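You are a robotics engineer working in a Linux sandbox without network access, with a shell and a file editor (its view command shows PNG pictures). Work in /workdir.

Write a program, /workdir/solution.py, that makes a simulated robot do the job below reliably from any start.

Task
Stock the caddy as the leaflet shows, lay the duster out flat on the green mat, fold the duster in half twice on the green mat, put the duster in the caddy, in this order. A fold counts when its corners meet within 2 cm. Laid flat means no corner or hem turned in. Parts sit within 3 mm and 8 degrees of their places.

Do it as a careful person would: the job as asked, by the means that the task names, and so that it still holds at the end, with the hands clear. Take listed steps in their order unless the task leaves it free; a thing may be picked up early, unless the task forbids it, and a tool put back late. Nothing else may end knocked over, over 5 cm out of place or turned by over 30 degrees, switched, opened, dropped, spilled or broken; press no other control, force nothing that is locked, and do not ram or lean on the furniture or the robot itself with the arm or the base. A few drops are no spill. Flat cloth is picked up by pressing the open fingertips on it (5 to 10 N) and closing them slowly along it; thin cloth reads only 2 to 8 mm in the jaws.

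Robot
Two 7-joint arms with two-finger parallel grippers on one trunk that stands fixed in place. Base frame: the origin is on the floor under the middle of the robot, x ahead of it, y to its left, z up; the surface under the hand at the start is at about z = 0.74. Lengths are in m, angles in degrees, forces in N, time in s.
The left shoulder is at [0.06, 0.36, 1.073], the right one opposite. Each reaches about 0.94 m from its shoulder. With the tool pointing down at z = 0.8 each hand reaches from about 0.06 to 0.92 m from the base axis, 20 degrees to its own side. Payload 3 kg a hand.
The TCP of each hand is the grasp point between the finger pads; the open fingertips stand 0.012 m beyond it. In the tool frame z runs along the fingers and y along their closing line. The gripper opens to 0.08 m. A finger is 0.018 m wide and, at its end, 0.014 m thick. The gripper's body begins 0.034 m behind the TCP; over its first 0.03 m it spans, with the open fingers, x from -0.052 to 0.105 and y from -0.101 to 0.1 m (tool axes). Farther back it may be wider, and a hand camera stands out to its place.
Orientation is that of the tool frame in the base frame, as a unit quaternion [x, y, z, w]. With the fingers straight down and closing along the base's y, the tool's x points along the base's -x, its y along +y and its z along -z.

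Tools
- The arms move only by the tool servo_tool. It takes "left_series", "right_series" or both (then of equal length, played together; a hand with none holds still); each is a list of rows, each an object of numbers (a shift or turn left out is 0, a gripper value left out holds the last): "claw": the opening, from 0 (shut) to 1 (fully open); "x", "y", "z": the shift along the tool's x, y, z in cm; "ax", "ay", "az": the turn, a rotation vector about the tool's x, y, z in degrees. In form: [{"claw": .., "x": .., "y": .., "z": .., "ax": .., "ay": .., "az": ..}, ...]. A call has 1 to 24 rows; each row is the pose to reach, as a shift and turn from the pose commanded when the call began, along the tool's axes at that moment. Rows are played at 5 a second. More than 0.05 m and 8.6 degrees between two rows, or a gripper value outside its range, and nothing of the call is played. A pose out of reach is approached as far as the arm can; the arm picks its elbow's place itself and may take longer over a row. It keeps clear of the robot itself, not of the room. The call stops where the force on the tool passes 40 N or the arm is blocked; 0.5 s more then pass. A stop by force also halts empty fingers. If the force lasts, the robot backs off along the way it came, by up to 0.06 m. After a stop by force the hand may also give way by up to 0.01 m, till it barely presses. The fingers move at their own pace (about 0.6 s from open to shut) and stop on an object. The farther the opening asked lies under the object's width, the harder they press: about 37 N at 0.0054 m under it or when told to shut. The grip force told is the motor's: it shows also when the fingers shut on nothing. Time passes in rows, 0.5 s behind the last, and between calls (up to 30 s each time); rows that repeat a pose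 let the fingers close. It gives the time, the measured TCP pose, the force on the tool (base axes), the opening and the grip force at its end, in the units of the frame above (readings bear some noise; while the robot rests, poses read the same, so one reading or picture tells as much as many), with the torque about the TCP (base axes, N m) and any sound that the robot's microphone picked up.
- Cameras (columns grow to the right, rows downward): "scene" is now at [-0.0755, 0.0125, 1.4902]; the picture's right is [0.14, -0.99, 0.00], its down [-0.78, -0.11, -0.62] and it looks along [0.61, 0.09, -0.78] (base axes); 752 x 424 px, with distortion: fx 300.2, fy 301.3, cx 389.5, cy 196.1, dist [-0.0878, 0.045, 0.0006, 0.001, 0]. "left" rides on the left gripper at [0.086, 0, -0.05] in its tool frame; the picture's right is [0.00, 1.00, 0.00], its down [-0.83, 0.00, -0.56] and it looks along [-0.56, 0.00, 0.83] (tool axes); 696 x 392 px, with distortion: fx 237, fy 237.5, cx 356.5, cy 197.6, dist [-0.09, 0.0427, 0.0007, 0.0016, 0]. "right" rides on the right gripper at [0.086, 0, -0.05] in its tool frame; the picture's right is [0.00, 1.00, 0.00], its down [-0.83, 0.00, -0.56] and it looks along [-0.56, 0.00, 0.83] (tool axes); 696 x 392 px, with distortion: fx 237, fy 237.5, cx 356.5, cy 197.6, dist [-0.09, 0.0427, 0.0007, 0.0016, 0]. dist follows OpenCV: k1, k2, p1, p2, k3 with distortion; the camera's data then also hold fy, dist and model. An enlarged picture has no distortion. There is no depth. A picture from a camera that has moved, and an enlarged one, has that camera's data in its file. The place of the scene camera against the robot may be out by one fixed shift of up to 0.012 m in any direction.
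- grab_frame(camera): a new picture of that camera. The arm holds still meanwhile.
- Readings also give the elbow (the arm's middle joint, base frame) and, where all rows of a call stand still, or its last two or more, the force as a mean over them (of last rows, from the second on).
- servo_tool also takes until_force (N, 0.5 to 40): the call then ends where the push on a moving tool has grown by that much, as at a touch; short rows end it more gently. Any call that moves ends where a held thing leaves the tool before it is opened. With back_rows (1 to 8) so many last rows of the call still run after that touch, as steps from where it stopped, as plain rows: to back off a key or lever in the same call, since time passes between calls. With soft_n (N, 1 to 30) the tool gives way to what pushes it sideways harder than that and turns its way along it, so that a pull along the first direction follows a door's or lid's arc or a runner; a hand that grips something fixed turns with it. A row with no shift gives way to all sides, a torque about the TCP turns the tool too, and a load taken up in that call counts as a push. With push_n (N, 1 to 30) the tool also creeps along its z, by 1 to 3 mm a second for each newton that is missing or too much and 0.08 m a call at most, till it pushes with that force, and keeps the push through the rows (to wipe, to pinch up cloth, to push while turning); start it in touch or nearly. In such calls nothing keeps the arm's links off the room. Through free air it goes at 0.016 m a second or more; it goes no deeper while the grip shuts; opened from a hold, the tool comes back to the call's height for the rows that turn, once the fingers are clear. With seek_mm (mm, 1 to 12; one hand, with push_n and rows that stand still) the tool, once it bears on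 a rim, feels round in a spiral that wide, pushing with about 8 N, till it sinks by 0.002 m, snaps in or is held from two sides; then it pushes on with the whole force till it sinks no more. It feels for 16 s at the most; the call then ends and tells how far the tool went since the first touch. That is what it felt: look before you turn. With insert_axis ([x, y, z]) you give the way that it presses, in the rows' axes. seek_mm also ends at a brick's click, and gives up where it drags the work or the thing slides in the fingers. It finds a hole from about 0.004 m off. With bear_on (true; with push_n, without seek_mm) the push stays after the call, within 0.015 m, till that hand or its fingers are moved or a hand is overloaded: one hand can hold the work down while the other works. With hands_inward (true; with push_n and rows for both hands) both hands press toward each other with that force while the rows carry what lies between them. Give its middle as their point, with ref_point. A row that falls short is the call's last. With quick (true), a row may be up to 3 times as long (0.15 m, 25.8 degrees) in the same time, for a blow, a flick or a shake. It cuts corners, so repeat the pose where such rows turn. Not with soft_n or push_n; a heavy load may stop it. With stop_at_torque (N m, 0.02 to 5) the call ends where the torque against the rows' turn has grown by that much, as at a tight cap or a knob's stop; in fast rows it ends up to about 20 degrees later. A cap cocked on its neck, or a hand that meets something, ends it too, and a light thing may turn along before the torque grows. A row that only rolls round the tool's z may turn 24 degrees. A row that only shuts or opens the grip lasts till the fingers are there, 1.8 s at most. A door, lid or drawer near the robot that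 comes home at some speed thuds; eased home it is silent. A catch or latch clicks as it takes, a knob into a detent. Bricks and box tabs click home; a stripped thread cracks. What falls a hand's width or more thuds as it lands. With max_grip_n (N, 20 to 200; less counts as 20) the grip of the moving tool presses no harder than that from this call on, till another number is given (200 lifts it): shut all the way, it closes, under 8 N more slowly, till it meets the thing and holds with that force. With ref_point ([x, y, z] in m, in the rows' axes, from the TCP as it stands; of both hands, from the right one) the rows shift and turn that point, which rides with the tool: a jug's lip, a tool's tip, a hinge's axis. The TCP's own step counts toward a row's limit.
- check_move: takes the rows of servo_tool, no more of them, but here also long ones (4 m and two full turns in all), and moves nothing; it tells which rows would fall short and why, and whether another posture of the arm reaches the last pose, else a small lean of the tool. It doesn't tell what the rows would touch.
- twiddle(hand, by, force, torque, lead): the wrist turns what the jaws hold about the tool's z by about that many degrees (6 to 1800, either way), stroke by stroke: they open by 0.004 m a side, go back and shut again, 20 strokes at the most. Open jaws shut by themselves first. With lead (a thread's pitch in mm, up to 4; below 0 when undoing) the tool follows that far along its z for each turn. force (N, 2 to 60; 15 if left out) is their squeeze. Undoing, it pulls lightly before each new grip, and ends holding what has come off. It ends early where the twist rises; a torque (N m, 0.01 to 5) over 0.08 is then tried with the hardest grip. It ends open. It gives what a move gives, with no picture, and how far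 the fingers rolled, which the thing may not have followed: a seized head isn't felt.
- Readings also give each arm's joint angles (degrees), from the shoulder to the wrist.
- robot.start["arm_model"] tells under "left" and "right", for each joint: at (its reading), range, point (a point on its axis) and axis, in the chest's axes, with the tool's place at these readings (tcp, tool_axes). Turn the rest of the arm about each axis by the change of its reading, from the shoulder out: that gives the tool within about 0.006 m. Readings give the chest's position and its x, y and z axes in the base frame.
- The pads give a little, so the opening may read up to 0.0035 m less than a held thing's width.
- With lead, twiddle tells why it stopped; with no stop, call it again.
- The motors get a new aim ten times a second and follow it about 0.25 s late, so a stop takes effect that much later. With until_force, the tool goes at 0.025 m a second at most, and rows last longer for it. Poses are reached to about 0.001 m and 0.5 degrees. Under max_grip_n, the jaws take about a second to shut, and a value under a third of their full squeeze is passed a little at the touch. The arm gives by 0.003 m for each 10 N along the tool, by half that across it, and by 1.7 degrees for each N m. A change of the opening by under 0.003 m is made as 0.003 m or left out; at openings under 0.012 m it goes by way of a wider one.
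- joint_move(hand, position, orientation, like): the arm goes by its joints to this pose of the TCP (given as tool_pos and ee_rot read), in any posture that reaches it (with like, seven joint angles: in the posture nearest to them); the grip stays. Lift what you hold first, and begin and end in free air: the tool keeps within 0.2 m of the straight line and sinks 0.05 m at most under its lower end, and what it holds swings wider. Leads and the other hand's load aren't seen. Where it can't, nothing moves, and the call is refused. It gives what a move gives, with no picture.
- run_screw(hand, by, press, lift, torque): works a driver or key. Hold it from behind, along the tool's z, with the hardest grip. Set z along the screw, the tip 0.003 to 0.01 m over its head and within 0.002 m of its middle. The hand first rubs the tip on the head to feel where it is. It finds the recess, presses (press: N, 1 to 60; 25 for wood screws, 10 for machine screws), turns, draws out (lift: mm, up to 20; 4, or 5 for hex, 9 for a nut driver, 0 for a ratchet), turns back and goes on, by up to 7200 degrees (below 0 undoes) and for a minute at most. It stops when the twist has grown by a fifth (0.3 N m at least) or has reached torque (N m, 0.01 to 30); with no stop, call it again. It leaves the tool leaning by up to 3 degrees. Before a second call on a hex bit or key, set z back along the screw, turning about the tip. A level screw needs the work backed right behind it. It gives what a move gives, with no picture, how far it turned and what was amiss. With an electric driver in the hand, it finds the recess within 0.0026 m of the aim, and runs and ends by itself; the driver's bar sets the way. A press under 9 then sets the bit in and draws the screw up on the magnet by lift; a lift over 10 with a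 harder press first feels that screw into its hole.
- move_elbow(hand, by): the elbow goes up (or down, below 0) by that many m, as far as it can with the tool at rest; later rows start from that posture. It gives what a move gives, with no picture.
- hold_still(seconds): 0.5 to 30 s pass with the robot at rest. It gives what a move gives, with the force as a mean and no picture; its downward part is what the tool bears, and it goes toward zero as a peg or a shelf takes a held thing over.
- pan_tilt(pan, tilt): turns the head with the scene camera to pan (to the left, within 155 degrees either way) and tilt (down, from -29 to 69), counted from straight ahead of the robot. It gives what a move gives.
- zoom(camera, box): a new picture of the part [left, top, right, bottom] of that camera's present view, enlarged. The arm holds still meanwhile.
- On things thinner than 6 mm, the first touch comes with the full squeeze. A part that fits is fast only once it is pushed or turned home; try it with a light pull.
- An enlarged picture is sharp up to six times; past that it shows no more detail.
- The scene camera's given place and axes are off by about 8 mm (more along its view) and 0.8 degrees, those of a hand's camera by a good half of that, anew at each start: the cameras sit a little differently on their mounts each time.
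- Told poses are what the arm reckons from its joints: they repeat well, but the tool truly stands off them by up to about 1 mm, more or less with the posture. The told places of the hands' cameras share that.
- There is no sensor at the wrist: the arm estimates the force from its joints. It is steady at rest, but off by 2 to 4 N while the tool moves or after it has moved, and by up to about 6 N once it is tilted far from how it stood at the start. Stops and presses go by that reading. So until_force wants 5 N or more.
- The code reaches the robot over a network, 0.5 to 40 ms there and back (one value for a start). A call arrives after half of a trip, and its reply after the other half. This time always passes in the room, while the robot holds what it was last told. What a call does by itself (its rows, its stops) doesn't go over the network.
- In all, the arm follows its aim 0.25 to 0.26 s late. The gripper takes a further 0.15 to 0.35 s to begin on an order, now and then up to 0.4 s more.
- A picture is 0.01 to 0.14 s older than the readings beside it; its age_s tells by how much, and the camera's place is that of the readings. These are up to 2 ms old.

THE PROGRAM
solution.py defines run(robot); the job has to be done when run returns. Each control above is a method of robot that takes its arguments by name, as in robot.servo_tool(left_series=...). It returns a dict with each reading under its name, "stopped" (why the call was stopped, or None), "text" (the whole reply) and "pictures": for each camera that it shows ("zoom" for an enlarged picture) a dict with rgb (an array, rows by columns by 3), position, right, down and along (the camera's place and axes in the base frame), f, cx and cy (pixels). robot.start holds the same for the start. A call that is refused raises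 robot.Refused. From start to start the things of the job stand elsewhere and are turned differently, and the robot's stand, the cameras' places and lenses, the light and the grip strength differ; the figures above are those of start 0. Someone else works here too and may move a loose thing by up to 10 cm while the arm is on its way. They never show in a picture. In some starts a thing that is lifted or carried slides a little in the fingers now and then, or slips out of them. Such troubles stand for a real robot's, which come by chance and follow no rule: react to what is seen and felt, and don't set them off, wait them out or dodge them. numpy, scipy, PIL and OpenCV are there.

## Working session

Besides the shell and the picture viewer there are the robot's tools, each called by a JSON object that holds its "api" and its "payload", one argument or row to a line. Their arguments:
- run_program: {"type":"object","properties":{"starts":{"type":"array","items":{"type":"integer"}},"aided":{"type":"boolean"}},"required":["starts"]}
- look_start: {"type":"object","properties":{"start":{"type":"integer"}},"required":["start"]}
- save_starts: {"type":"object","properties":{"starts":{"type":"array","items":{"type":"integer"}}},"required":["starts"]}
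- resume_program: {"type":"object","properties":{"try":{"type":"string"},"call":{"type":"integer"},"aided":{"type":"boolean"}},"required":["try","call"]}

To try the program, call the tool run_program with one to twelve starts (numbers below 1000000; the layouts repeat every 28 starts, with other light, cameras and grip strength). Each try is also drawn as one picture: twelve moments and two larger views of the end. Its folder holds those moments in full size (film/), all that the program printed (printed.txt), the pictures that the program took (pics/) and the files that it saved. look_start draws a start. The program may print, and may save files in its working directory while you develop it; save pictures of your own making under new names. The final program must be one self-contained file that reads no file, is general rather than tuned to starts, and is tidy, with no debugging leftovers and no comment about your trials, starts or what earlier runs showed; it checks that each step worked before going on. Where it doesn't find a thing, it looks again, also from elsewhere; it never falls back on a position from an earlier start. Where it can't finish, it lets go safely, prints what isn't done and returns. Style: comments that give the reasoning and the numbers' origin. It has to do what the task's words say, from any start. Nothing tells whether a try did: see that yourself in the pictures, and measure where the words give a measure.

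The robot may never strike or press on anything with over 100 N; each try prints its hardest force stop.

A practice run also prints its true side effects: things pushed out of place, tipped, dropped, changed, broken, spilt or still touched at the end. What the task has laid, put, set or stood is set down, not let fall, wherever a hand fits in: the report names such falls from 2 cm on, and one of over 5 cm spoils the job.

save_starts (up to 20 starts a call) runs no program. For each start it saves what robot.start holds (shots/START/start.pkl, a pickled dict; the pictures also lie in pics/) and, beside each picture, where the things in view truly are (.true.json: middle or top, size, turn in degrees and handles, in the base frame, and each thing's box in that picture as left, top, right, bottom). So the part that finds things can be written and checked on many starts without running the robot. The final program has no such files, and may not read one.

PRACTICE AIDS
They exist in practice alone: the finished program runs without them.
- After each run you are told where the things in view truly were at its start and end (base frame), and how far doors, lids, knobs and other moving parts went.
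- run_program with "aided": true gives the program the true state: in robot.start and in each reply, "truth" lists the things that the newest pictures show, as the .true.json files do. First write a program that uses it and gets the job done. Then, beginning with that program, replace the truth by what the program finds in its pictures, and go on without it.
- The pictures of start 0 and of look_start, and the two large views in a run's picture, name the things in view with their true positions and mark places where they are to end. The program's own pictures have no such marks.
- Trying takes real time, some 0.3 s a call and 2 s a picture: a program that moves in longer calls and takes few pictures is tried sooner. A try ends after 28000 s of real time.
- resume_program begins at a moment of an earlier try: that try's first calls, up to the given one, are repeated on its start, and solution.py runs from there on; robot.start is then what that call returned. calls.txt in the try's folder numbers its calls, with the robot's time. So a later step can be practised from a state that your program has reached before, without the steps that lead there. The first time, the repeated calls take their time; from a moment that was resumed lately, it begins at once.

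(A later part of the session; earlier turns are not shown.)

{"api": "run_program", "payload": {
  "starts": [6,8,10,12,13,14,16,17,18,21,22,25],
  "aided": true
}}

```text
start 6: the program ran to its end; ended at 1052 s after 489 calls; force stops 0; side effects: none; picture: runs/080_start6/film.png
truly, at the start (base frame, m): graphite tube middle [0.62, 0.376, 0.767], turned -152.0 degrees; brass slide middle [0.356, 0.464, 0.77], turned -155.0 degrees; fret oil bottle middle [0.656, 0.5, 0.777], turned -155.0 degrees; string wax stick middle [0.614, 0.291, 0.774], turned 169.0 degrees; guitar polish bottle middle [0.421, 0.477, 0.785], turned 12.0 degrees; soundhole humidifier middle [0.654, 0.447, 0.777], turned 18.0 degrees; duster middle [0.758, -0.008, 0.756], its own corners [[0.698, 0.046, 0.741], [0.677, -0.02, 0.748], [0.875, -0.083, 0.741], [0.773, 0.089, 0.744]], 32% lying open; green mat top [0.437, 0.017, 0.742], turned 90.0 degrees; caddy top [0.422, 0.323, 0.746], turned 90.0 degrees; caddy middle [0.447, 0.323, 0.755], turned -90.0 degrees; pickup cover middle [0.417, 0.668, 0.751], turned -90.0 degrees; pole piece middle [0.547, 0.644, 0.76], turned -90.0 degrees; pole piece middle [0.547, 0.677, 0.76], turned -90.0 degrees; pole piece middle [0.597, 0.644, 0.76], turned -90.0 degrees; burnt valve middle [0.585, -0.322, 0.829], turned -90.0 degrees; pole piece middle [0.597, 0.677, 0.76], turned -90.0 degrees
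truly, at the end (base frame, m): graphite tube middle [0.62, 0.376, 0.767], turned -152.0 degrees; brass slide middle [0.425, 0.292, 0.758], turned -90.0 degrees; fret oil bottle middle [0.548, 0.365, 0.783], turned -80.0 degrees; string wax stick middle [0.548, 0.33, 0.78], turned -101.0 degrees; guitar polish bottle middle [0.547, 0.405, 0.791], turned -3.0 degrees; soundhole humidifier middle [0.548, 0.299, 0.783], turned 91.0 degrees; duster middle [0.433, 0.005, 0.744], its own corners [[0.339, 0.159, 0.752], [0.578, 0.089, 0.748], [0.526, -0.149, 0.743], [0.298, -0.08, 0.743]], 93% lying open; green mat top [0.437, 0.017, 0.742], turned 90.0 degrees; caddy top [0.422, 0.323, 0.746], turned 90.0 degrees; small pickup ring middle [0.487, -0.85, 0.757], turned 0.0 degrees; bar magnet middle [0.524, 0.936, 0.758], turned -90.0 degrees; parts board middle [0.567, -0.85, 0.749], turned -90.0 degrees; maple spacer middle [0.579, 0.818, 0.758], turned -90.0 degrees; base plate middle [0.589, 0.936, 0.762], turned -90.0 degrees; pickup parts board middle [0.567, 0.818, 0.747], turned -90.0 degrees; pickup cover middle [0.417, 0.668, 0.751], turned -90.0 degrees
stocking failed: time cap
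Not done: the duster isn't folded and put away, because time cap.

start 8: the program ran to its end; ended at 1020 s after 542 calls; force stops 1, the hardest at 48 N; side effects: none; picture: runs/080_start8/film.png
truly, at the start (base frame, m): graphite tube middle [0.351, 0.453, 0.767], turned 12.0 degrees; brass slide middle [0.376, 0.491, 0.77], turned -85.0 degrees; fret oil bottle middle [0.456, 0.49, 0.777], turned -96.0 degrees; string wax stick middle [0.606, 0.347, 0.774], turned 132.0 degrees; guitar polish bottle middle [0.315, 0.508, 0.785], turned 4.0 degrees; soundhole humidifier middle [0.547, 0.494, 0.777], turned 149.0 degrees; duster middle [0.753, -0.038, 0.756], its own corners [[0.696, 0.028, 0.741], [0.669, -0.048, 0.744], [0.854, -0.053, 0.741], [0.805, 0.043, 0.748]], 29% lying open; green mat top [0.437, 0.017, 0.742], turned 90.0 degrees; caddy top [0.422, 0.323, 0.746], turned 90.0 degrees; pickup cover middle [0.417, 0.668, 0.751], turned -90.0 degrees; burnt valve middle [0.585, -0.322, 0.829], turned -90.0 degrees; thumb nut middle [0.585, -0.36, 0.886], turned -90.0 degrees; retainer bar middle [0.585, -0.36, 0.874], turned -90.0 degrees; black coil middle [0.389, 0.968, 0.746], turned -90.0 degrees; pole piece middle [0.547, 0.743, 0.76], turned -90.0 degrees; pole piece middle [0.547, 0.71, 0.76], turned -90.0 degrees
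truly, at the end (base frame, m): graphite tube middle [0.351, 0.453, 0.767], turned 12.0 degrees; brass slide middle [0.346, 0.098, 0.754], turned -92.0 degrees; fret oil bottle middle [0.547, 0.364, 0.783], turned 24.0 degrees; string wax stick middle [0.547, 0.331, 0.78], turned -137.0 degrees; guitar polish bottle middle [0.548, 0.405, 0.791], turned 4.0 degrees; soundhole humidifier middle [0.547, 0.299, 0.783], turned -179.0 degrees; duster middle [0.427, 0.306, 0.753], its own corners [[0.407, 0.223, 0.772], [0.395, 0.234, 0.767], [0.39, 0.225, 0.769], [0.344, 0.349, 0.748]], 32% lying open; green mat top [0.437, 0.017, 0.742], turned 90.0 degrees; caddy top [0.422, 0.323, 0.746], turned 90.0 degrees; small pickup ring middle [0.487, -0.85, 0.757], turned 0.0 degrees; bar magnet middle [0.524, 0.936, 0.758], turned -90.0 degrees; maple spacer middle [0.579, 0.818, 0.758], turned -90.0 degrees; parts board middle [0.567, -0.85, 0.749], turned -90.0 degrees; base plate middle [0.589, 0.936, 0.762], turned -90.0 degrees; pickup parts board middle [0.567, 0.818, 0.747], turned -90.0 degrees; pickup cover middle [0.417, 0.668, 0.751], turned -90.0 degrees
stocking failed: time cap
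Not done: the duster isn't folded and put away, because the hands can't get into the tray.

start 10: the program ran to its end; ended at 1002 s after 454 calls; force stops 1, the hardest at 40 N; side effects: none; picture: runs/080_start10/film.png
truly, at the start (base frame, m): graphite tube middle [0.618, 0.466, 0.767], turned -114.0 degrees; brass slide middle [0.364, 0.457, 0.77], turned 11.0 degrees; fret oil bottle middle [0.456, 0.462, 0.777], turned -93.0 degrees; string wax stick middle [0.633, 0.352, 0.774], turned 14.0 degrees; guitar polish bottle middle [0.302, 0.507, 0.785], turned -168.0 degrees; soundhole humidifier middle [0.649, 0.515, 0.777], turned 153.0 degrees; duster middle [0.734, -0.03, 0.753], its own corners [[0.704, 0.029, 0.741], [0.636, -0.013, 0.742], [0.817, -0.058, 0.744], [0.785, 0.049, 0.742]], 34% lying open; green mat top [0.437, 0.017, 0.742], turned 90.0 degrees; caddy top [0.422, 0.323, 0.746], turned 90.0 degrees; caddy middle [0.447, 0.323, 0.755], turned -90.0 degrees; burnt valve middle [0.585, -0.322, 0.829], turned -90.0 degrees; thumb nut middle [0.585, -0.36, 0.886], turned -90.0 degrees; retainer bar middle [0.585, -0.36, 0.874], turned -90.0 degrees; burnt valve middle [0.585, -0.398, 0.829], turned -90.0 degrees; pole piece middle [0.547, 0.644, 0.76], turned -90.0 degrees; amplifier chassis middle [0.62, -0.36, 0.815], turned -90.0 degrees
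truly, at the end (base frame, m): graphite tube middle [0.547, 0.233, 0.773], turned -24.0 degrees; brass slide middle [0.547, 0.264, 0.776], turned -5.0 degrees; fret oil bottle middle [0.546, 0.365, 0.783], turned 27.0 degrees; string wax stick middle [0.547, 0.331, 0.78], turned 90.0 degrees; guitar polish bottle middle [0.547, 0.405, 0.791], turned 161.0 degrees; soundhole humidifier middle [0.546, 0.299, 0.783], turned 0.0 degrees; duster middle [0.407, 0.327, 0.749], its own corners [[0.35, 0.262, 0.755], [0.363, 0.248, 0.747], [0.353, 0.271, 0.747], [0.352, 0.278, 0.746]], 28% lying open; green mat top [0.437, 0.017, 0.742], turned 90.0 degrees; caddy top [0.422, 0.323, 0.746], turned 90.0 degrees; small pickup ring middle [0.487, -0.85, 0.757], turned 0.0 degrees; bar magnet middle [0.524, 0.936, 0.758], turned -90.0 degrees; parts board middle [0.567, -0.85, 0.749], turned -90.0 degrees; maple spacer middle [0.579, 0.818, 0.758], turned -90.0 degrees; base plate middle [0.589, 0.936, 0.762], turned -90.0 degrees; pole piece middle [0.547, 0.743, 0.76], turned -90.0 degrees; pickup parts board middle [0.567, 0.818, 0.747], turned -90.0 degrees

start 12: the program ran to its end; ended at 925 s after 402 calls; force stops 1, the hardest at 40 N; side effects: none; picture: runs/080_start12/film.png
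truly, at the start (base frame, m): graphite tube middle [0.382, 0.463, 0.767], turned -84.0 degrees; brass slide middle [0.292, 0.418, 0.77], turned -107.0 degrees; fret oil bottle middle [0.605, 0.471, 0.777], turned -103.0 degrees; string wax stick middle [0.301, 0.496, 0.774], turned -53.0 degrees; guitar polish bottle middle [0.624, 0.351, 0.785], turned 0.0 degrees; soundhole humidifier middle [0.518, 0.475, 0.777], turned -34.0 degrees; duster middle [0.724, -0.028, 0.756], its own corners [[0.668, 0.055, 0.741], [0.635, -0.015, 0.758], [0.813, -0.08, 0.741], [0.763, 0.043, 0.741]], 28% lying open; green mat top [0.437, 0.017, 0.742], turned 90.0 degrees; caddy top [0.422, 0.323, 0.746], turned 90.0 degrees; burnt valve middle [0.585, -0.322, 0.829], turned -90.0 degrees; thumb nut middle [0.585, -0.36, 0.886], turned -90.0 degrees; retainer bar middle [0.585, -0.36, 0.874], turned -90.0 degrees; caddy middle [0.447, 0.323, 0.755], turned -90.0 degrees; pole piece middle [0.547, 0.644, 0.76], turned -90.0 degrees; pole piece middle [0.597, 0.644, 0.76], turned -90.0 degrees; pickup cover middle [0.417, 0.668, 0.751], turned -90.0 degrees
truly, at the end (base frame, m): graphite tube middle [0.382, 0.463, 0.767], turned -84.0 degrees; brass slide middle [0.292, 0.418, 0.77], turned -107.0 degrees; fret oil bottle middle [0.654, 0.561, 0.753], turned -40.0 degrees; string wax stick middle [0.301, 0.496, 0.774], turned -53.0 degrees; guitar polish bottle middle [0.547, 0.405, 0.791], turned 0.0 degrees; soundhole humidifier middle [0.518, 0.475, 0.777], turned -34.0 degrees; duster middle [0.398, 0.335, 0.752], its own corners [[0.455, 0.269, 0.747], [0.451, 0.288, 0.756], [0.44, 0.27, 0.75], [0.458, 0.288, 0.747]], 25% lying open; green mat top [0.437, 0.017, 0.742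], turned 90.0 degrees; caddy top [0.422, 0.323, 0.746], turned 90.0 degrees; small pickup ring middle [0.487, -0.85, 0.757], turned 0.0 degrees; cream coil middle [0.445, 0.968, 0.746], turned -90.0 degrees; bar magnet middle [0.524, 0.936, 0.758], turned -90.0 degrees; parts board middle [0.567, -0.85, 0.749], turned -90.0 degrees; maple spacer middle [0.579, 0.818, 0.758], turned -90.0 degrees; base plate middle [0.589, 0.936, 0.762], turned -90.0 degrees; pickup parts board middle [0.567, 0.818, 0.747], turned -90.0 degrees
stocking failed: the caddy can't be found

start 13: the program ran to its end; ended at 943 s after 455 calls; force stops 0; side effects: none; picture: runs/080_start13/film.png
truly, at the start (base frame, m): graphite tube middle [0.62, 0.398, 0.767], turned -151.0 degrees; brass slide middle [0.282, 0.498, 0.77], turned -144.0 degrees; fret oil bottle middle [0.491, 0.566, 0.777], turned 38.0 degrees; string wax stick middle [0.618, 0.486, 0.774], turned 5.0 degrees; guitar polish bottle middle [0.328, 0.604, 0.785], turned -71.0 degrees; soundhole humidifier middle [0.392, 0.582, 0.777], turned -158.0 degrees; duster middle [0.726, 0.054, 0.756], its own corners [[0.634, 0.076, 0.741], [0.658, 0.003, 0.742], [0.827, 0.077, 0.741], [0.729, 0.144, 0.749]], 28% lying open; green mat top [0.437, 0.117, 0.742], turned 90.0 degrees; caddy top [0.422, 0.423, 0.746], turned 90.0 degrees; caddy middle [0.447, 0.423, 0.755], turned -90.0 degrees; burnt valve middle [0.585, -0.222, 0.829], turned -90.0 degrees; thumb nut middle [0.585, -0.26, 0.886], turned -90.0 degrees; retainer bar middle [0.585, -0.26, 0.874], turned -90.0 degrees; pickup cover middle [0.417, 0.768, 0.751], turned -90.0 degrees; burnt valve middle [0.585, -0.298, 0.829], turned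 -90.0 degrees; amplifier chassis middle [0.62, -0.26, 0.815], turned -90.0 degrees
truly, at the end (base frame, m): graphite tube middle [0.547, 0.332, 0.773], turned -61.0 degrees; brass slide middle [0.547, 0.364, 0.776], turned -99.0 degrees; fret oil bottle middle [0.547, 0.463, 0.783], turned 173.0 degrees; string wax stick middle [0.547, 0.43, 0.78], turned 66.0 degrees; guitar polish bottle middle [0.547, 0.505, 0.791], turned -87.0 degrees; soundhole humidifier middle [0.546, 0.399, 0.783], turned -180.0 degrees; duster middle [0.461, 0.134, 0.744], its own corners [[0.333, 0.251, 0.743], [0.563, 0.245, 0.743], [0.588, 0.011, 0.749], [0.344, 0.01, 0.743]], 97% lying open; green mat top [0.437, 0.117, 0.742], turned 90.0 degrees; caddy top [0.422, 0.423, 0.746], turned 90.0 degrees; pickup cover middle [0.417, 0.768, 0.751], turned -90.0 degrees; small pickup ring middle [0.487, -0.75, 0.757], turned 0.0 degrees; maple spacer middle [0.579, 0.918, 0.758], turned -90.0 degrees; pickup parts board middle [0.567, 0.918, 0.747], turned -90.0 degrees; maple spacer middle [0.613, 0.918, 0.758], turned -90.0 degrees; base plate middle [0.589, 1.036, 0.762], turned -90.0 degrees; parts board middle [0.567, -0.75, 0.749], turned -90.0 degrees
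Not done: the duster isn't folded and put away, because time cap.

start 14: the program ran to its end; ended at 800 s after 423 calls; force stops 0; side effects: none; picture: runs/080_start14/film.png
truly, at the start (base frame, m): graphite tube middle [0.66, 0.592, 0.767], turned -173.0 degrees; brass slide middle [0.458, 0.623, 0.77], turned -165.0 degrees; fret oil bottle middle [0.521, 0.616, 0.777], turned 9.0 degrees; string wax stick middle [0.66, 0.635, 0.774], turned -116.0 degrees; guitar polish bottle middle [0.664, 0.446, 0.785], turned -166.0 degrees; soundhole humidifier middle [0.707, 0.603, 0.777], turned 29.0 degrees; duster middle [0.775, 0.093, 0.754], its own corners [[0.725, 0.155, 0.741], [0.673, 0.104, 0.752], [0.881, 0.059, 0.741], [0.804, 0.184, 0.742]], 36% lying open; green mat top [0.487, 0.167, 0.742], turned 90.0 degrees; caddy top [0.472, 0.473, 0.746], turned 90.0 degrees; thumb nut middle [0.635, -0.21, 0.886], turned -90.0 degrees; burnt valve middle [0.635, -0.172, 0.829], turned -90.0 degrees; retainer bar middle [0.635, -0.21, 0.874], turned -90.0 degrees; burnt valve middle [0.635, -0.248, 0.829], turned -90.0 degrees; pickup cover middle [0.467, 0.818, 0.751], turned -90.0 degrees; amplifier chassis middle [0.67, -0.21, 0.815], turned -90.0 degrees
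truly, at the end (base frame, m): graphite tube middle [0.597, 0.382, 0.773], turned -67.0 degrees; brass slide middle [0.598, 0.414, 0.776], turned -165.0 degrees; fret oil bottle middle [0.597, 0.515, 0.783], turned -96.0 degrees; string wax stick middle [0.597, 0.481, 0.78], turned -115.0 degrees; guitar polish bottle middle [0.598, 0.555, 0.791], turned -146.0 degrees; soundhole humidifier middle [0.597, 0.449, 0.783], turned 90.0 degrees; duster middle [0.449, 0.486, 0.75], its own corners [[0.378, 0.459, 0.747], [0.39, 0.419, 0.749], [0.392, 0.422, 0.753], [0.378, 0.443, 0.747]], 27% lying open; green mat top [0.487, 0.167, 0.742], turned 90.0 degrees; caddy top [0.472, 0.473, 0.746], turned 90.0 degrees; pickup cover middle [0.467, 0.818, 0.751], turned -90.0 degrees; pole piece middle [0.597, 0.794, 0.76], turned -90.0 degrees; small pickup ring middle [0.537, -0.7, 0.757], turned 0.0 degrees; maple spacer middle [0.629, 0.968, 0.758], turned -90.0 degrees; pickup parts board middle [0.617, 0.968, 0.747], turned -90.0 degrees; bar magnet middle [0.574, 1.086, 0.758], turned -90.0 degrees; pole piece middle [0.647, 0.827, 0.76], turned -90.0 degrees

start 16: the program ran to its end; ended at 797 s after 387 calls; force stops 1, the hardest at 40 N; side effects: none; picture: runs/080_start16/film.png
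truly, at the start (base frame, m): graphite tube middle [0.346, 0.481, 0.767], turned 111.0 degrees; brass slide middle [0.659, 0.49, 0.77], turned -13.0 degrees; fret oil bottle middle [0.282, 0.37, 0.777], turned -8.0 degrees; string wax stick middle [0.622, 0.355, 0.774], turned -87.0 degrees; guitar polish bottle middle [0.496, 0.467, 0.785], turned 104.0 degrees; soundhole humidifier middle [0.663, 0.384, 0.777], turned 89.0 degrees; duster middle [0.686, -0.015, 0.756], its own corners [[0.617, 0.051, 0.742], [0.591, -0.024, 0.748], [0.78, -0.017, 0.741], [0.713, 0.072, 0.746]], 30% lying open; green mat top [0.437, 0.017, 0.742], turned 90.0 degrees; caddy top [0.422, 0.323, 0.746], turned 90.0 degrees; burnt valve middle [0.585, -0.322, 0.829], turned -90.0 degrees; thumb nut middle [0.585, -0.36, 0.886], turned -90.0 degrees; retainer bar middle [0.585, -0.36, 0.874], turned -90.0 degrees; caddy middle [0.447, 0.323, 0.755], turned -90.0 degrees; pole piece middle [0.547, 0.644, 0.76], turned -90.0 degrees; pickup cover middle [0.417, 0.668, 0.751], turned -90.0 degrees; pole piece middle [0.547, 0.677, 0.76], turned -90.0 degrees
truly, at the end (base frame, m): graphite tube middle [0.547, 0.232, 0.773], turned 171.0 degrees; brass slide middle [0.547, 0.265, 0.776], turned 61.0 degrees; fret oil bottle middle [0.547, 0.364, 0.783], turned -129.0 degrees; string wax stick middle [0.546, 0.331, 0.78], turned -12.0 degrees; guitar polish bottle middle [0.547, 0.405, 0.791], turned 88.0 degrees; soundhole humidifier middle [0.547, 0.299, 0.783], turned 180.0 degrees; duster middle [0.409, 0.333, 0.75], its own corners [[0.477, 0.282, 0.748], [0.467, 0.273, 0.747], [0.463, 0.27, 0.751], [0.474, 0.275, 0.747]], 26% lying open; green mat top [0.437, 0.017, 0.742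], turned 90.0 degrees; caddy top [0.422, 0.323, 0.746], turned 90.0 degrees; small pickup ring middle [0.487, -0.85, 0.757], turned 0.0 degrees; bar magnet middle [0.524, 0.936, 0.758], turned -90.0 degrees; parts board middle [0.567, -0.85, 0.749], turned -90.0 degrees; maple spacer middle [0.579, 0.818, 0.758], turned -90.0 degrees; base plate middle [0.589, 0.936, 0.762], turned -90.0 degrees; pickup parts board middle [0.567, 0.818, 0.747], turned -90.0 degrees; pickup cover middle [0.417, 0.668, 0.751], turned -90.0 degrees

start 17: the program ran to its end; ended at 967 s after 432 calls; force stops 1, the hardest at 40 N; side effects: none; picture: runs/080_start17/film.png
truly, at the start (base frame, m): graphite tube middle [0.634, 0.431, 0.767], turned -75.0 degrees; brass slide middle [0.599, 0.496, 0.77], turned -172.0 degrees; fret oil bottle middle [0.379, 0.467, 0.777], turned -175.0 degrees; string wax stick middle [0.635, 0.378, 0.774], turned -55.0 degrees; guitar polish bottle middle [0.46, 0.51, 0.785], turned 27.0 degrees; soundhole humidifier middle [0.632, 0.33, 0.777], turned -86.0 degrees; duster middle [0.727, -0.053, 0.756], its own corners [[0.664, 0.008, 0.741], [0.636, -0.062, 0.752], [0.821, -0.047, 0.741], [0.771, 0.024, 0.744]], 27% lying open; green mat top [0.437, 0.017, 0.742], turned 90.0 degrees; caddy top [0.422, 0.323, 0.746], turned 90.0 degrees; caddy middle [0.447, 0.323, 0.755], turned -90.0 degrees; pickup cover middle [0.417, 0.668, 0.751], turned -90.0 degrees; pole piece middle [0.547, 0.644, 0.76], turned -90.0 degrees; burnt valve middle [0.585, -0.322, 0.829], turned -90.0 degrees; thumb nut middle [0.585, -0.36, 0.886], turned -90.0 degrees; retainer bar middle [0.585, -0.36, 0.874], turned -90.0 degrees; leaflet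 middle [0.791, 0.31, 0.873], turned -90.0 degrees
truly, at the end (base frame, m): graphite tube middle [0.547, 0.232, 0.773], turned 30.0 degrees; brass slide middle [0.547, 0.264, 0.776], turned 172.0 degrees; fret oil bottle middle [0.547, 0.364, 0.783], turned 50.0 degrees; string wax stick middle [0.547, 0.33, 0.78], turned 6.0 degrees; guitar polish bottle middle [0.548, 0.405, 0.791], turned 12.0 degrees; soundhole humidifier middle [0.547, 0.299, 0.783], turned 0.0 degrees; duster middle [0.435, 0.03, 0.744], its own corners [[0.349, 0.183, 0.743], [0.289, -0.057, 0.753], [0.528, -0.123, 0.752], [0.582, 0.12, 0.755]], 94% lying open; green mat top [0.437, 0.017, 0.742], turned 90.0 degrees; caddy top [0.422, 0.323, 0.746], turned 90.0 degrees; small pickup ring middle [0.487, -0.85, 0.757], turned 0.0 degrees; bar magnet middle [0.524, 0.936, 0.758], turned -90.0 degrees; parts board middle [0.567, -0.85, 0.749], turned -90.0 degrees; maple spacer middle [0.579, 0.818, 0.758], turned -90.0 degrees; base plate middle [0.589, 0.936, 0.762], turned -90.0 degrees; pickup parts board middle [0.567, 0.818, 0.747], turned -90.0 degrees; pickup cover middle [0.417, 0.668, 0.751], turned -90.0 degrees
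Not done: the duster isn't folded and put away, because time cap.

start 18: the program ran to its end; ended at 887 s after 394 calls; force stops 0; side effects: none; picture: runs/080_start18/film.png
truly, at the start (base frame, m): graphite tube middle [0.581, 0.59, 0.767], turned -61.0 degrees; brass slide middle [0.402, 0.614, 0.77], turned 157.0 degrees; fret oil bottle middle [0.334, 0.585, 0.777], turned -121.0 degrees; string wax stick middle [0.474, 0.556, 0.774], turned -105.0 degrees; guitar polish bottle middle [0.652, 0.409, 0.785], turned -37.0 degrees; soundhole humidifier middle [0.634, 0.48, 0.777], turned -180.0 degrees; duster middle [0.709, 0.076, 0.756], its own corners [[0.634, 0.108, 0.741], [0.621, 0.023, 0.755], [0.793, 0.101, 0.741], [0.71, 0.161, 0.743]], 28% lying open; green mat top [0.437, 0.117, 0.742], turned 90.0 degrees; caddy top [0.422, 0.423, 0.746], turned 90.0 degrees; caddy middle [0.447, 0.423, 0.755], turned -90.0 degrees; burnt valve middle [0.585, -0.222, 0.829], turned -90.0 degrees; thumb nut middle [0.585, -0.26, 0.886], turned -90.0 degrees; retainer bar middle [0.585, -0.26, 0.874], turned -90.0 degrees; pickup cover middle [0.417, 0.768, 0.751], turned -90.0 degrees; pole piece middle [0.547, 0.744, 0.76], turned -90.0 degrees; pole piece middle [0.547, 0.777, 0.76], turned -90.0 degrees
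truly, at the end (base frame, m): graphite tube middle [0.547, 0.332, 0.773], turned -77.0 degrees; brass slide middle [0.547, 0.365, 0.776], turned 127.0 degrees; fret oil bottle middle [0.548, 0.464, 0.783], turned -83.0 degrees; string wax stick middle [0.547, 0.431, 0.78], turned -119.0 degrees; guitar polish bottle middle [0.547, 0.505, 0.791], turned -23.0 degrees; soundhole humidifier middle [0.548, 0.399, 0.783], turned -90.0 degrees; duster middle [0.454, 0.105, 0.744], its own corners [[0.317, -0.012, 0.743], [0.344, 0.225, 0.743], [0.589, 0.221, 0.753], [0.569, -0.019, 0.743]], 92% lying open; green mat top [0.437, 0.117, 0.742], turned 90.0 degrees; caddy top [0.422, 0.423, 0.746], turned 90.0 degrees; pickup cover middle [0.417, 0.768, 0.751], turned -90.0 degrees; small pickup ring middle [0.487, -0.75, 0.757], turned 0.0 degrees; pickup parts board middle [0.567, 0.918, 0.747], turned -90.0 degrees; maple spacer middle [0.613, 0.918, 0.758], turned -90.0 degrees; parts board middle [0.567, -0.75, 0.749], turned -90.0 degrees
Not done: the duster isn't folded and put away, because time cap.

start 21: the program ran to its end; ended at 968 s after 442 calls; force stops 2, the hardest at 40 N; side effects: none; picture: runs/080_start21/film.png
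truly, at the start (base frame, m): graphite tube middle [0.583, 0.461, 0.767], turned -41.0 degrees; brass slide middle [0.358, 0.475, 0.77], turned 109.0 degrees; fret oil bottle middle [0.439, 0.465, 0.777], turned -105.0 degrees; string wax stick middle [0.29, 0.417, 0.774], turned 95.0 degrees; guitar polish bottle middle [0.3, 0.497, 0.785], turned -55.0 degrees; soundhole humidifier middle [0.625, 0.501, 0.777], turned 28.0 degrees; duster middle [0.706, -0.032, 0.754], its own corners [[0.644, -0.019, 0.741], [0.621, -0.081, 0.75], [0.787, 0.005, 0.741], [0.707, 0.07, 0.742]], 33% lying open; green mat top [0.437, 0.017, 0.742], turned 90.0 degrees; caddy top [0.422, 0.323, 0.746], turned 90.0 degrees; burnt valve middle [0.585, -0.322, 0.829], turned -90.0 degrees; thumb nut middle [0.585, -0.36, 0.886], turned -90.0 degrees; retainer bar middle [0.585, -0.36, 0.874], turned -90.0 degrees; caddy middle [0.447, 0.323, 0.755], turned -90.0 degrees; burnt valve middle [0.585, -0.398, 0.829], turned -90.0 degrees; amplifier chassis middle [0.62, -0.36, 0.815], turned -90.0 degrees; pickup cover middle [0.417, 0.668, 0.751], turned -90.0 degrees
truly, at the end (base frame, m): graphite tube middle [0.547, 0.232, 0.773], turned 34.0 degrees; brass slide middle [0.547, 0.265, 0.776], turned 80.0 degrees; fret oil bottle middle [0.546, 0.364, 0.783], turned -59.0 degrees; string wax stick middle [0.547, 0.33, 0.78], turned 155.0 degrees; guitar polish bottle middle [0.547, 0.405, 0.791], turned -71.0 degrees; soundhole humidifier middle [0.546, 0.299, 0.783], turned 90.0 degrees; duster middle [0.401, 0.33, 0.749], its own corners [[0.456, 0.264, 0.749], [0.459, 0.27, 0.754], [0.456, 0.276, 0.753], [0.455, 0.264, 0.747]], 26% lying open; green mat top [0.437, 0.017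, 0.742], turned 90.0 degrees; caddy top [0.422, 0.323, 0.746], turned 90.0 degrees; black coil middle [0.389, 0.968, 0.746], turned -90.0 degrees; small pickup ring middle [0.487, -0.85, 0.757], turned 0.0 degrees; bar magnet middle [0.524, 0.936, 0.758], turned -90.0 degrees; maple spacer middle [0.579, 0.818, 0.758], turned -90.0 degrees; parts board middle [0.567, -0.85, 0.749], turned -90.0 degrees; base plate middle [0.589, 0.936, 0.762], turned -90.0 degrees; pole piece middle [0.547, 0.743, 0.76], turned -90.0 degrees

start 22: the program ran to its end; ended at 907 s after 429 calls; force stops 0; side effects: none; picture: runs/080_start22/film.png
truly, at the start (base frame, m): graphite tube middle [0.371, 0.568, 0.767], turned 91.0 degrees; brass slide middle [0.277, 0.425, 0.77], turned 64.0 degrees; fret oil bottle middle [0.598, 0.585, 0.777], turned -131.0 degrees; string wax stick middle [0.466, 0.588, 0.774], turned 28.0 degrees; guitar polish bottle middle [0.537, 0.612, 0.785], turned -114.0 degrees; soundhole humidifier middle [0.629, 0.486, 0.777], turned 129.0 degrees; duster middle [0.738, 0.061, 0.756], its own corners [[0.652, 0.095, 0.741], [0.655, 0.021, 0.75], [0.819, 0.094, 0.741], [0.759, 0.147, 0.742]], 28% lying open; green mat top [0.437, 0.117, 0.742], turned 90.0 degrees; caddy top [0.422, 0.423, 0.746], turned 90.0 degrees; caddy middle [0.447, 0.423, 0.755], turned -90.0 degrees; pickup cover middle [0.417, 0.768, 0.751], turned -90.0 degrees; pole piece middle [0.547, 0.744, 0.76], turned -90.0 degrees; burnt valve middle [0.585, -0.222, 0.829], turned -90.0 degrees; pole piece middle [0.547, 0.777, 0.76], turned -90.0 degrees; thumb nut middle [0.585, -0.26, 0.886], turned -90.0 degrees; leaflet middle [0.78, 0.403, 0.873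], turned -94.0 degrees
truly, at the end (base frame, m): graphite tube middle [0.547, 0.332, 0.773], turned 50.0 degrees; brass slide middle [0.547, 0.365, 0.776], turned 94.0 degrees; fret oil bottle middle [0.547, 0.464, 0.783], turned 52.0 degrees; string wax stick middle [0.547, 0.431, 0.78], turned 28.0 degrees; guitar polish bottle middle [0.548, 0.505, 0.791], turned -124.0 degrees; soundhole humidifier middle [0.547, 0.399, 0.783], turned 180.0 degrees; duster middle [0.451, 0.084, 0.744], its own corners [[0.309, -0.03, 0.743], [0.352, 0.204, 0.75], [0.593, 0.197, 0.744], [0.54, -0.024, 0.743]], 93% lying open; green mat top [0.437, 0.117, 0.742], turned 90.0 degrees; caddy top [0.422, 0.423, 0.746], turned 90.0 degrees; pickup cover middle [0.417, 0.768, 0.751], turned -90.0 degrees; pole piece middle [0.547, 0.843, 0.76], turned -90.0 degrees; black coil middle [0.389, 1.068, 0.746], turned -90.0 degrees; pole piece middle [0.547, 0.81, 0.76], turned -90.0 degrees; small pickup ring middle [0.487, -0.75, 0.757], turned 0.0 degrees; cream coil middle [0.445, 1.068, 0.746], turned -90.0 degrees; bar magnet middle [0.524, 1.036, 0.758], turned -90.0 degrees
Not done: the duster isn't folded and put away, because time cap.

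start 25: the program ran to its end; ended at 1050 s after 479 calls; force stops 0; side effects: none; picture: runs/080_start25/film.png
truly, at the start (base frame, m): graphite tube middle [0.387, 0.483, 0.767], turned -80.0 degrees; brass slide middle [0.332, 0.478, 0.77], turned 40.0 degrees; fret oil bottle middle [0.544, 0.475, 0.777], turned -146.0 degrees; string wax stick middle [0.611, 0.428, 0.774], turned 25.0 degrees; guitar polish bottle middle [0.636, 0.369, 0.785], turned -26.0 degrees; soundhole humidifier middle [0.6, 0.495, 0.777], turned 33.0 degrees; duster middle [0.719, -0.046, 0.755], its own corners [[0.638, -0.018, 0.741], [0.631, -0.098, 0.749], [0.791, -0.014, 0.742], [0.722, 0.047, 0.743]], 30% lying open; green mat top [0.437, 0.017, 0.742], turned 90.0 degrees; caddy top [0.422, 0.323, 0.746], turned 90.0 degrees; caddy middle [0.447, 0.323, 0.755], turned -90.0 degrees; leaflet middle [0.78, 0.299, 0.873], turned -91.0 degrees; pole piece middle [0.547, 0.644, 0.76], turned -90.0 degrees; pole piece middle [0.597, 0.644, 0.76], turned -90.0 degrees; pickup cover middle [0.417, 0.668, 0.751], turned -90.0 degrees; burnt valve middle [0.585, -0.322, 0.829], turned -90.0 degrees; pole piece middle [0.547, 0.677, 0.76], turned -90.0 degrees
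truly, at the end (base frame, m): graphite tube middle [0.546, 0.232, 0.773], turned -109.0 degrees; brass slide middle [0.547, 0.264, 0.776], turned 70.0 degrees; fret oil bottle middle [0.547, 0.363, 0.783], turned -26.0 degrees; string wax stick middle [0.547, 0.33, 0.78], turned -110.0 degrees; guitar polish bottle middle [0.546, 0.405, 0.791], turned -11.0 degrees; soundhole humidifier middle [0.547, 0.299, 0.783], turned 90.0 degrees; duster middle [0.407, 0.33, 0.75], its own corners [[0.348, 0.27, 0.76], [0.359, 0.262, 0.747], [0.359, 0.26, 0.752], [0.354, 0.263, 0.759]], 26% lying open; green mat top [0.437, 0.017, 0.742], turned 90.0 degrees; caddy top [0.422, 0.323, 0.746], turned 90.0 degrees; small pickup ring middle [0.487, -0.85, 0.757], turned 0.0 degrees; bar magnet middle [0.524, 0.936, 0.758], turned -90.0 degrees; parts board middle [0.567, -0.85, 0.749], turned -90.0 degrees; maple spacer middle [0.579, 0.818, 0.758], turned -90.0 degrees; base plate middle [0.589, 0.936, 0.762], turned -90.0 degrees; pole piece middle [0.547, 0.743, 0.76], turned -90.0 degrees; pickup parts board middle [0.567, 0.818, 0.747], turned -90.0 degrees
```

```bash
cd /workdir && wc -l src/*.py && cat dev/variants.txt && grep -H "RESULT\|STOCK" runs/080_start*/log.txt | cut -c1-260
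```

```text
    70 src/00_head.py
    67 src/10_geometry.py
    94 src/20_camera.py
   343 src/30_arm.py
   111 src/40_table.py
   142 src/45_caddy.py
   233 src/50_parts.py
   337 src/55_stock.py
   128 src/60_outline.py
   592 src/65_duster.py
    21 src/90_run.py
  2138 total
after2=[("skim",),("press",0.004,0)], after3=[("skim",),("press",0.004,0)]
after2=[("skim",),("press",0.024,0)], hold3=0.024, after3=[("skim",),("press",0.024,0)]
after2=[("skim",),("press",0.028,0.006)], hold3=0.028, after3=[("skim",),("press",0.028,0.006)]
runs/080_start10/log.txt:STOCKED t 249
runs/080_start10/log.txt:RESULT fold2 gap 29 (20) (0,0,z3) (-14,-13,z3) (3,-17,z3) (-9,-12,z27) area 0.262 [131, 137, 130, 119] [2, 11, 1, 3]
runs/080_start10/log.txt:RESULT   skim gap 36 (34) (0,0,z3) (-14,-14,z3) (2,-16,z3) (-8,-33,z15) area 0.274 [128, 131, 131, 134] [5, 3, 1, 3]
runs/080_start10/log.txt:RESULT   press[0.028, 0.006] gap 34 (33) (0,0,z3) (-14,-14,z3) (1,-14,z5) (-8,-31,z11) area 0.276 [128, 132, 131, 135] [6, 4, 1, 3]
runs/080_start10/log.txt:RESULT stow gap 32 (32) (0,0,z6) (0,-7,z7) (11,-30,z7) (-2,-13,z21) area 0.300 [131, 142, 132, 148] [10, 8, 2, 6]
runs/080_start10/log.txt:RESULT   skim gap 32 (32) (0,0,z6) (0,-7,z7) (11,-30,z7) (-2,-14,z18) area 0.300 [132, 142, 131, 147] [11, 8, 1, 5]
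runs/080_start10/log.txt:RESULT   press[0.028, 0.006] gap 31 (31) (0,0,z6) (0,-7,z7) (10,-30,z7) (-2,-15,z15) area 0.300 [134, 141, 130, 148] [13, 8, 1, 4]
runs/080_start10/log.txt:RESULT NOT NEAT (0.125, 0.01) area 0.300 [134. 141. 130. 148.]
runs/080_start12/log.txt:STOCKING FAILED the caddy can't be found
runs/080_start12/log.txt:RESULT NOT NEAT (0.25,) area 0.542 [124. 267. 135. 262.]
runs/080_start12/log.txt:RESULT fold2 gap 22 (21) (0,0,z3) (0,-17,z4) (2,-4,z19) (18,-9,z5) area 0.271 [125, 136, 144, 121] [6, 1, 12, 2]
runs/080_start12/log.txt:RESULT   skim gap 23 (20) (0,0,z3) (0,-17,z4) (0,-4,z19) (17,-10,z4) area 0.270 [128, 134, 143, 122] [6, 2, 11, 3]
runs/080_start12/log.txt:RESULT   press[0.004, 0] gap 27 (27) (0,0,z3) (0,-17,z3) (5,-3,z16) (17,-20,z4) area 0.273 [130, 136, 142, 121] [7, 5, 11, 3]
runs/080_start12/log.txt:RESULT NOT NEAT (0.125,) area 0.273 [130. 136. 142. 121.]
runs/080_start12/log.txt:RESULT stow gap 24 (24) (0,0,z7) (0,-19,z7) (5,-1,z21) (14,-18,z10) area 0.263 [133, 136, 136, 116] [6, 6, 13, 1]
runs/080_start12/log.txt:RESULT   skim gap 24 (24) (0,0,z7) (0,-19,z7) (3,-2,z23) (14,-18,z10) area 0.264 [133, 138, 136, 116] [5, 6, 14, 1]
runs/080_start12/log.txt:RESULT   press[0.004, 0] gap 25 (25) (0,0,z7) (0,-19,z7) (6,0,z16) (15,-19,z10) area 0.268 [135, 138, 136, 117] [5, 7, 13, 1]
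runs/080_start13/log.txt:STOCKED t 283
runs/080_start14/log.txt:STOCKED t 294
runs/080_start14/log.txt:RESULT fold2 gap 19 (12) (0,0,z3) (0,5,z3) (-6,-4,z7) (-3,-2,z20) area 0.271 [131, 135, 131, 127] [2, 7, 1, 3]
runs/080_start14/log.txt:RESULT   skim gap 14 (14) (0,0,z3) (0,5,z4) (-7,-7,z4) (-5,-5,z12) area 0.273 [131, 134, 130, 128] [1, 7, 1, 3]
runs/080_start14/log.txt:RESULT   press[0.024, 0] gap 15 (15) (0,0,z3) (0,5,z4) (-6,-8,z5) (-5,-5,z10) area 0.273 [131, 134, 130, 128] [1, 7, 1, 3]
runs/080_start14/log.txt:RESULT stow gap 41 (41) (0,0,z7) (1,15,z7) (11,-24,z10) (13,-20,z14) area 0.286 [145, 129, 129, 136] [16, 3, 2, 2]
runs/080_start14/log.txt:RESULT   skim gap 41 (41) (0,0,z7) (1,15,z7) (11,-24,z10) (13,-20,z14) area 0.288 [147, 130, 128, 137] [17, 3, 1, 0]
runs/080_start14/log.txt:RESULT   press[0.024, 0] gap 41 (41) (0,0,z7) (0,15,z7) (11,-24,z9) (13,-21,z13) area 0.288 [145, 129, 129, 137] [15, 2, 2, 1]
runs/080_start16/log.txt:STOCKED t 217
runs/080_start16/log.txt:RESULT fold2 gap 14 (8) (0,0,z3) (0,2,z3) (0,5,z4) (0,8,z15) area 0.265 [130, 129, 128, 127] [0, 2, 3, 1]
runs/080_start16/log.txt:RESULT   skim gap 10 (8) (0,0,z3) (0,2,z3) (-2,4,z4) (-1,7,z10) area 0.265 [130, 129, 128, 127] [1, 2, 4, 1]
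runs/080_start16/log.txt:RESULT   press[0.004, 0] gap 8 (8) (0,0,z3) (0,2,z3) (-2,4,z3) (-1,7,z7) area 0.264 [130, 129, 128, 127] [1, 2, 4, 1]
runs/080_start16/log.txt:RESULT stow gap 18 (18) (0,0,z8) (7,-3,z8) (-2,7,z8) (-5,11,z12) area 0.269 [134, 131, 126, 127] [1, 7, 1, 2]
runs/080_start16/log.txt:RESULT   skim gap 18 (18) (0,0,z8) (7,-3,z8) (-2,7,z8) (-5,11,z12) area 0.272 [134, 132, 126, 128] [1, 7, 1, 3]
runs/080_start16/log.txt:RESULT   press[0.004, 0] gap 18 (18) (0,0,z7) (7,-3,z8) (-2,7,z7) (-5,11,z11) area 0.272 [134, 132, 127, 128] [1, 7, 0, 3]
runs/080_start17/log.txt:STOCKED t 229
runs/080_start18/log.txt:STOCKED t 208
runs/080_start21/log.txt:STOCKED t 224
runs/080_start21/log.txt:RESULT fold2 gap 21 (14) (0,0,z3) (-2,2,z7) (-2,4,z14) (-2,14,z19) area 0.265 [131, 128, 130, 126] [2, 4, 4, 0]
runs/080_start21/log.txt:RESULT   skim gap 17 (12) (0,0,z3) (-2,2,z6) (-2,4,z14) (-3,11,z15) area 0.266 [131, 128, 130, 126] [2, 4, 3, 1]
runs/080_start21/log.txt:RESULT   press[0.028, 0.006] gap 15 (13) (0,0,z3) (-1,3,z5) (-2,5,z11) (-1,13,z9) area 0.266 [132, 128, 130, 126] [2, 5, 3, 1]
runs/080_start21/log.txt:RESULT stow gap 13 (11) (0,0,z7) (0,0,z9) (-3,6,z16) (-2,10,z15) area 0.272 [133, 131, 131, 129] [2, 6, 4, 3]
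runs/080_start21/log.txt:RESULT   skim gap 13 (11) (0,0,z7) (0,0,z9) (-3,6,z16) (-2,10,z15) area 0.272 [133, 131, 129, 129] [2, 6, 3, 2]
runs/080_start21/log.txt:RESULT   press[0.028, 0.006] gap 13 (12) (0,0,z7) (0,0,z9) (-4,5,z14) (-1,11,z13) area 0.272 [133, 131, 130, 129] [2, 6, 3, 2]
runs/080_start22/log.txt:STOCKED t 275
runs/080_start25/log.txt:STOCKED t 216
runs/080_start25/log.txt:RESULT fold2 gap 26 (10) (0,0,z3) (0,-3,z12) (-4,0,z22) (-5,6,z28) area 0.270 [135, 129, 129, 128] [4, 7, 1, 3]
runs/080_start25/log.txt:RESULT   skim gap 18 (7) (0,0,z3) (0,-3,z9) (-5,0,z18) (-7,0,z20) area 0.271 [136, 128, 129, 128] [2, 7, 1, 2]
runs/080_start25/log.txt:RESULT   press[0.024, 0] gap 14 (7) (0,0,z3) (0,-2,z7) (-6,0,z14) (-7,1,z15) area 0.271 [136, 129, 129, 128] [2, 7, 1, 2]
runs/080_start25/log.txt:RESULT stow gap 19 (15) (0,0,z7) (0,-1,z13) (-4,1,z20) (-10,9,z20) area 0.279 [142, 128, 127, 131] [5, 3, 1, 3]
runs/080_start25/log.txt:RESULT   skim gap 18 (14) (0,0,z7) (0,-1,z13) (-4,1,z20) (-10,8,z20) area 0.279 [141, 130, 127, 131] [6, 3, 0, 3]
runs/080_start25/log.txt:RESULT   press[0.024, 0] gap 18 (14) (0,0,z7) (0,-1,z12) (-4,1,z19) (-10,8,z20) area 0.280 [142, 130, 127, 131] [6, 3, 0, 3]
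runs/080_start6/log.txt:STOCKING FAILED time cap
runs/080_start8/log.txt:STOCKING FAILED time cap
runs/080_start8/log.txt:RESULT NOT NEAT (0.25,) area 0.527 [128. 253. 128. 266.]
runs/080_start8/log.txt:RESULT fold2 gap 195 (195) (0,0,z3) (0,17,z14) (10,8,z15) (-31,193,z4) area 0.368 [148, 143, 136, 223] [7, 21, 5, 3]
runs/080_start8/log.txt:RESULT   skim gap 195 (195) (0,0,z3) (0,16,z14) (11,6,z13) (-31,193,z4) area 0.363 [148, 136, 140, 221] [7, 21, 9, 3]
runs/080_start8/log.txt:RESULT   press[0.004, 0] gap 195 (195) (0,0,z3) (1,19,z11) (10,6,z10) (-31,193,z4) area 0.364 [148, 137, 139, 221] [8, 20, 8, 2]
runs/080_start8/log.txt:RESULT NOT NEAT (0.125,) area 0.364 [148. 137. 139. 221.]
runs/080_start8/log.txt:RESULT NOT NEAT (0.125, 0.004) area 0.364 [148. 137. 139. 221.]
runs/080_start8/log.txt:RESULT stow gap 142 (140) (0,0,z29) (9,4,z27) (12,-11,z32) (31,127,z8) area 0.351 [139, 160, 126, 182] [3, 14, 7, 5]
runs/080_start8/log.txt:RESULT NOT NEAT (0.125, 0.004) area 0.351 [139. 160. 126. 182.]
```

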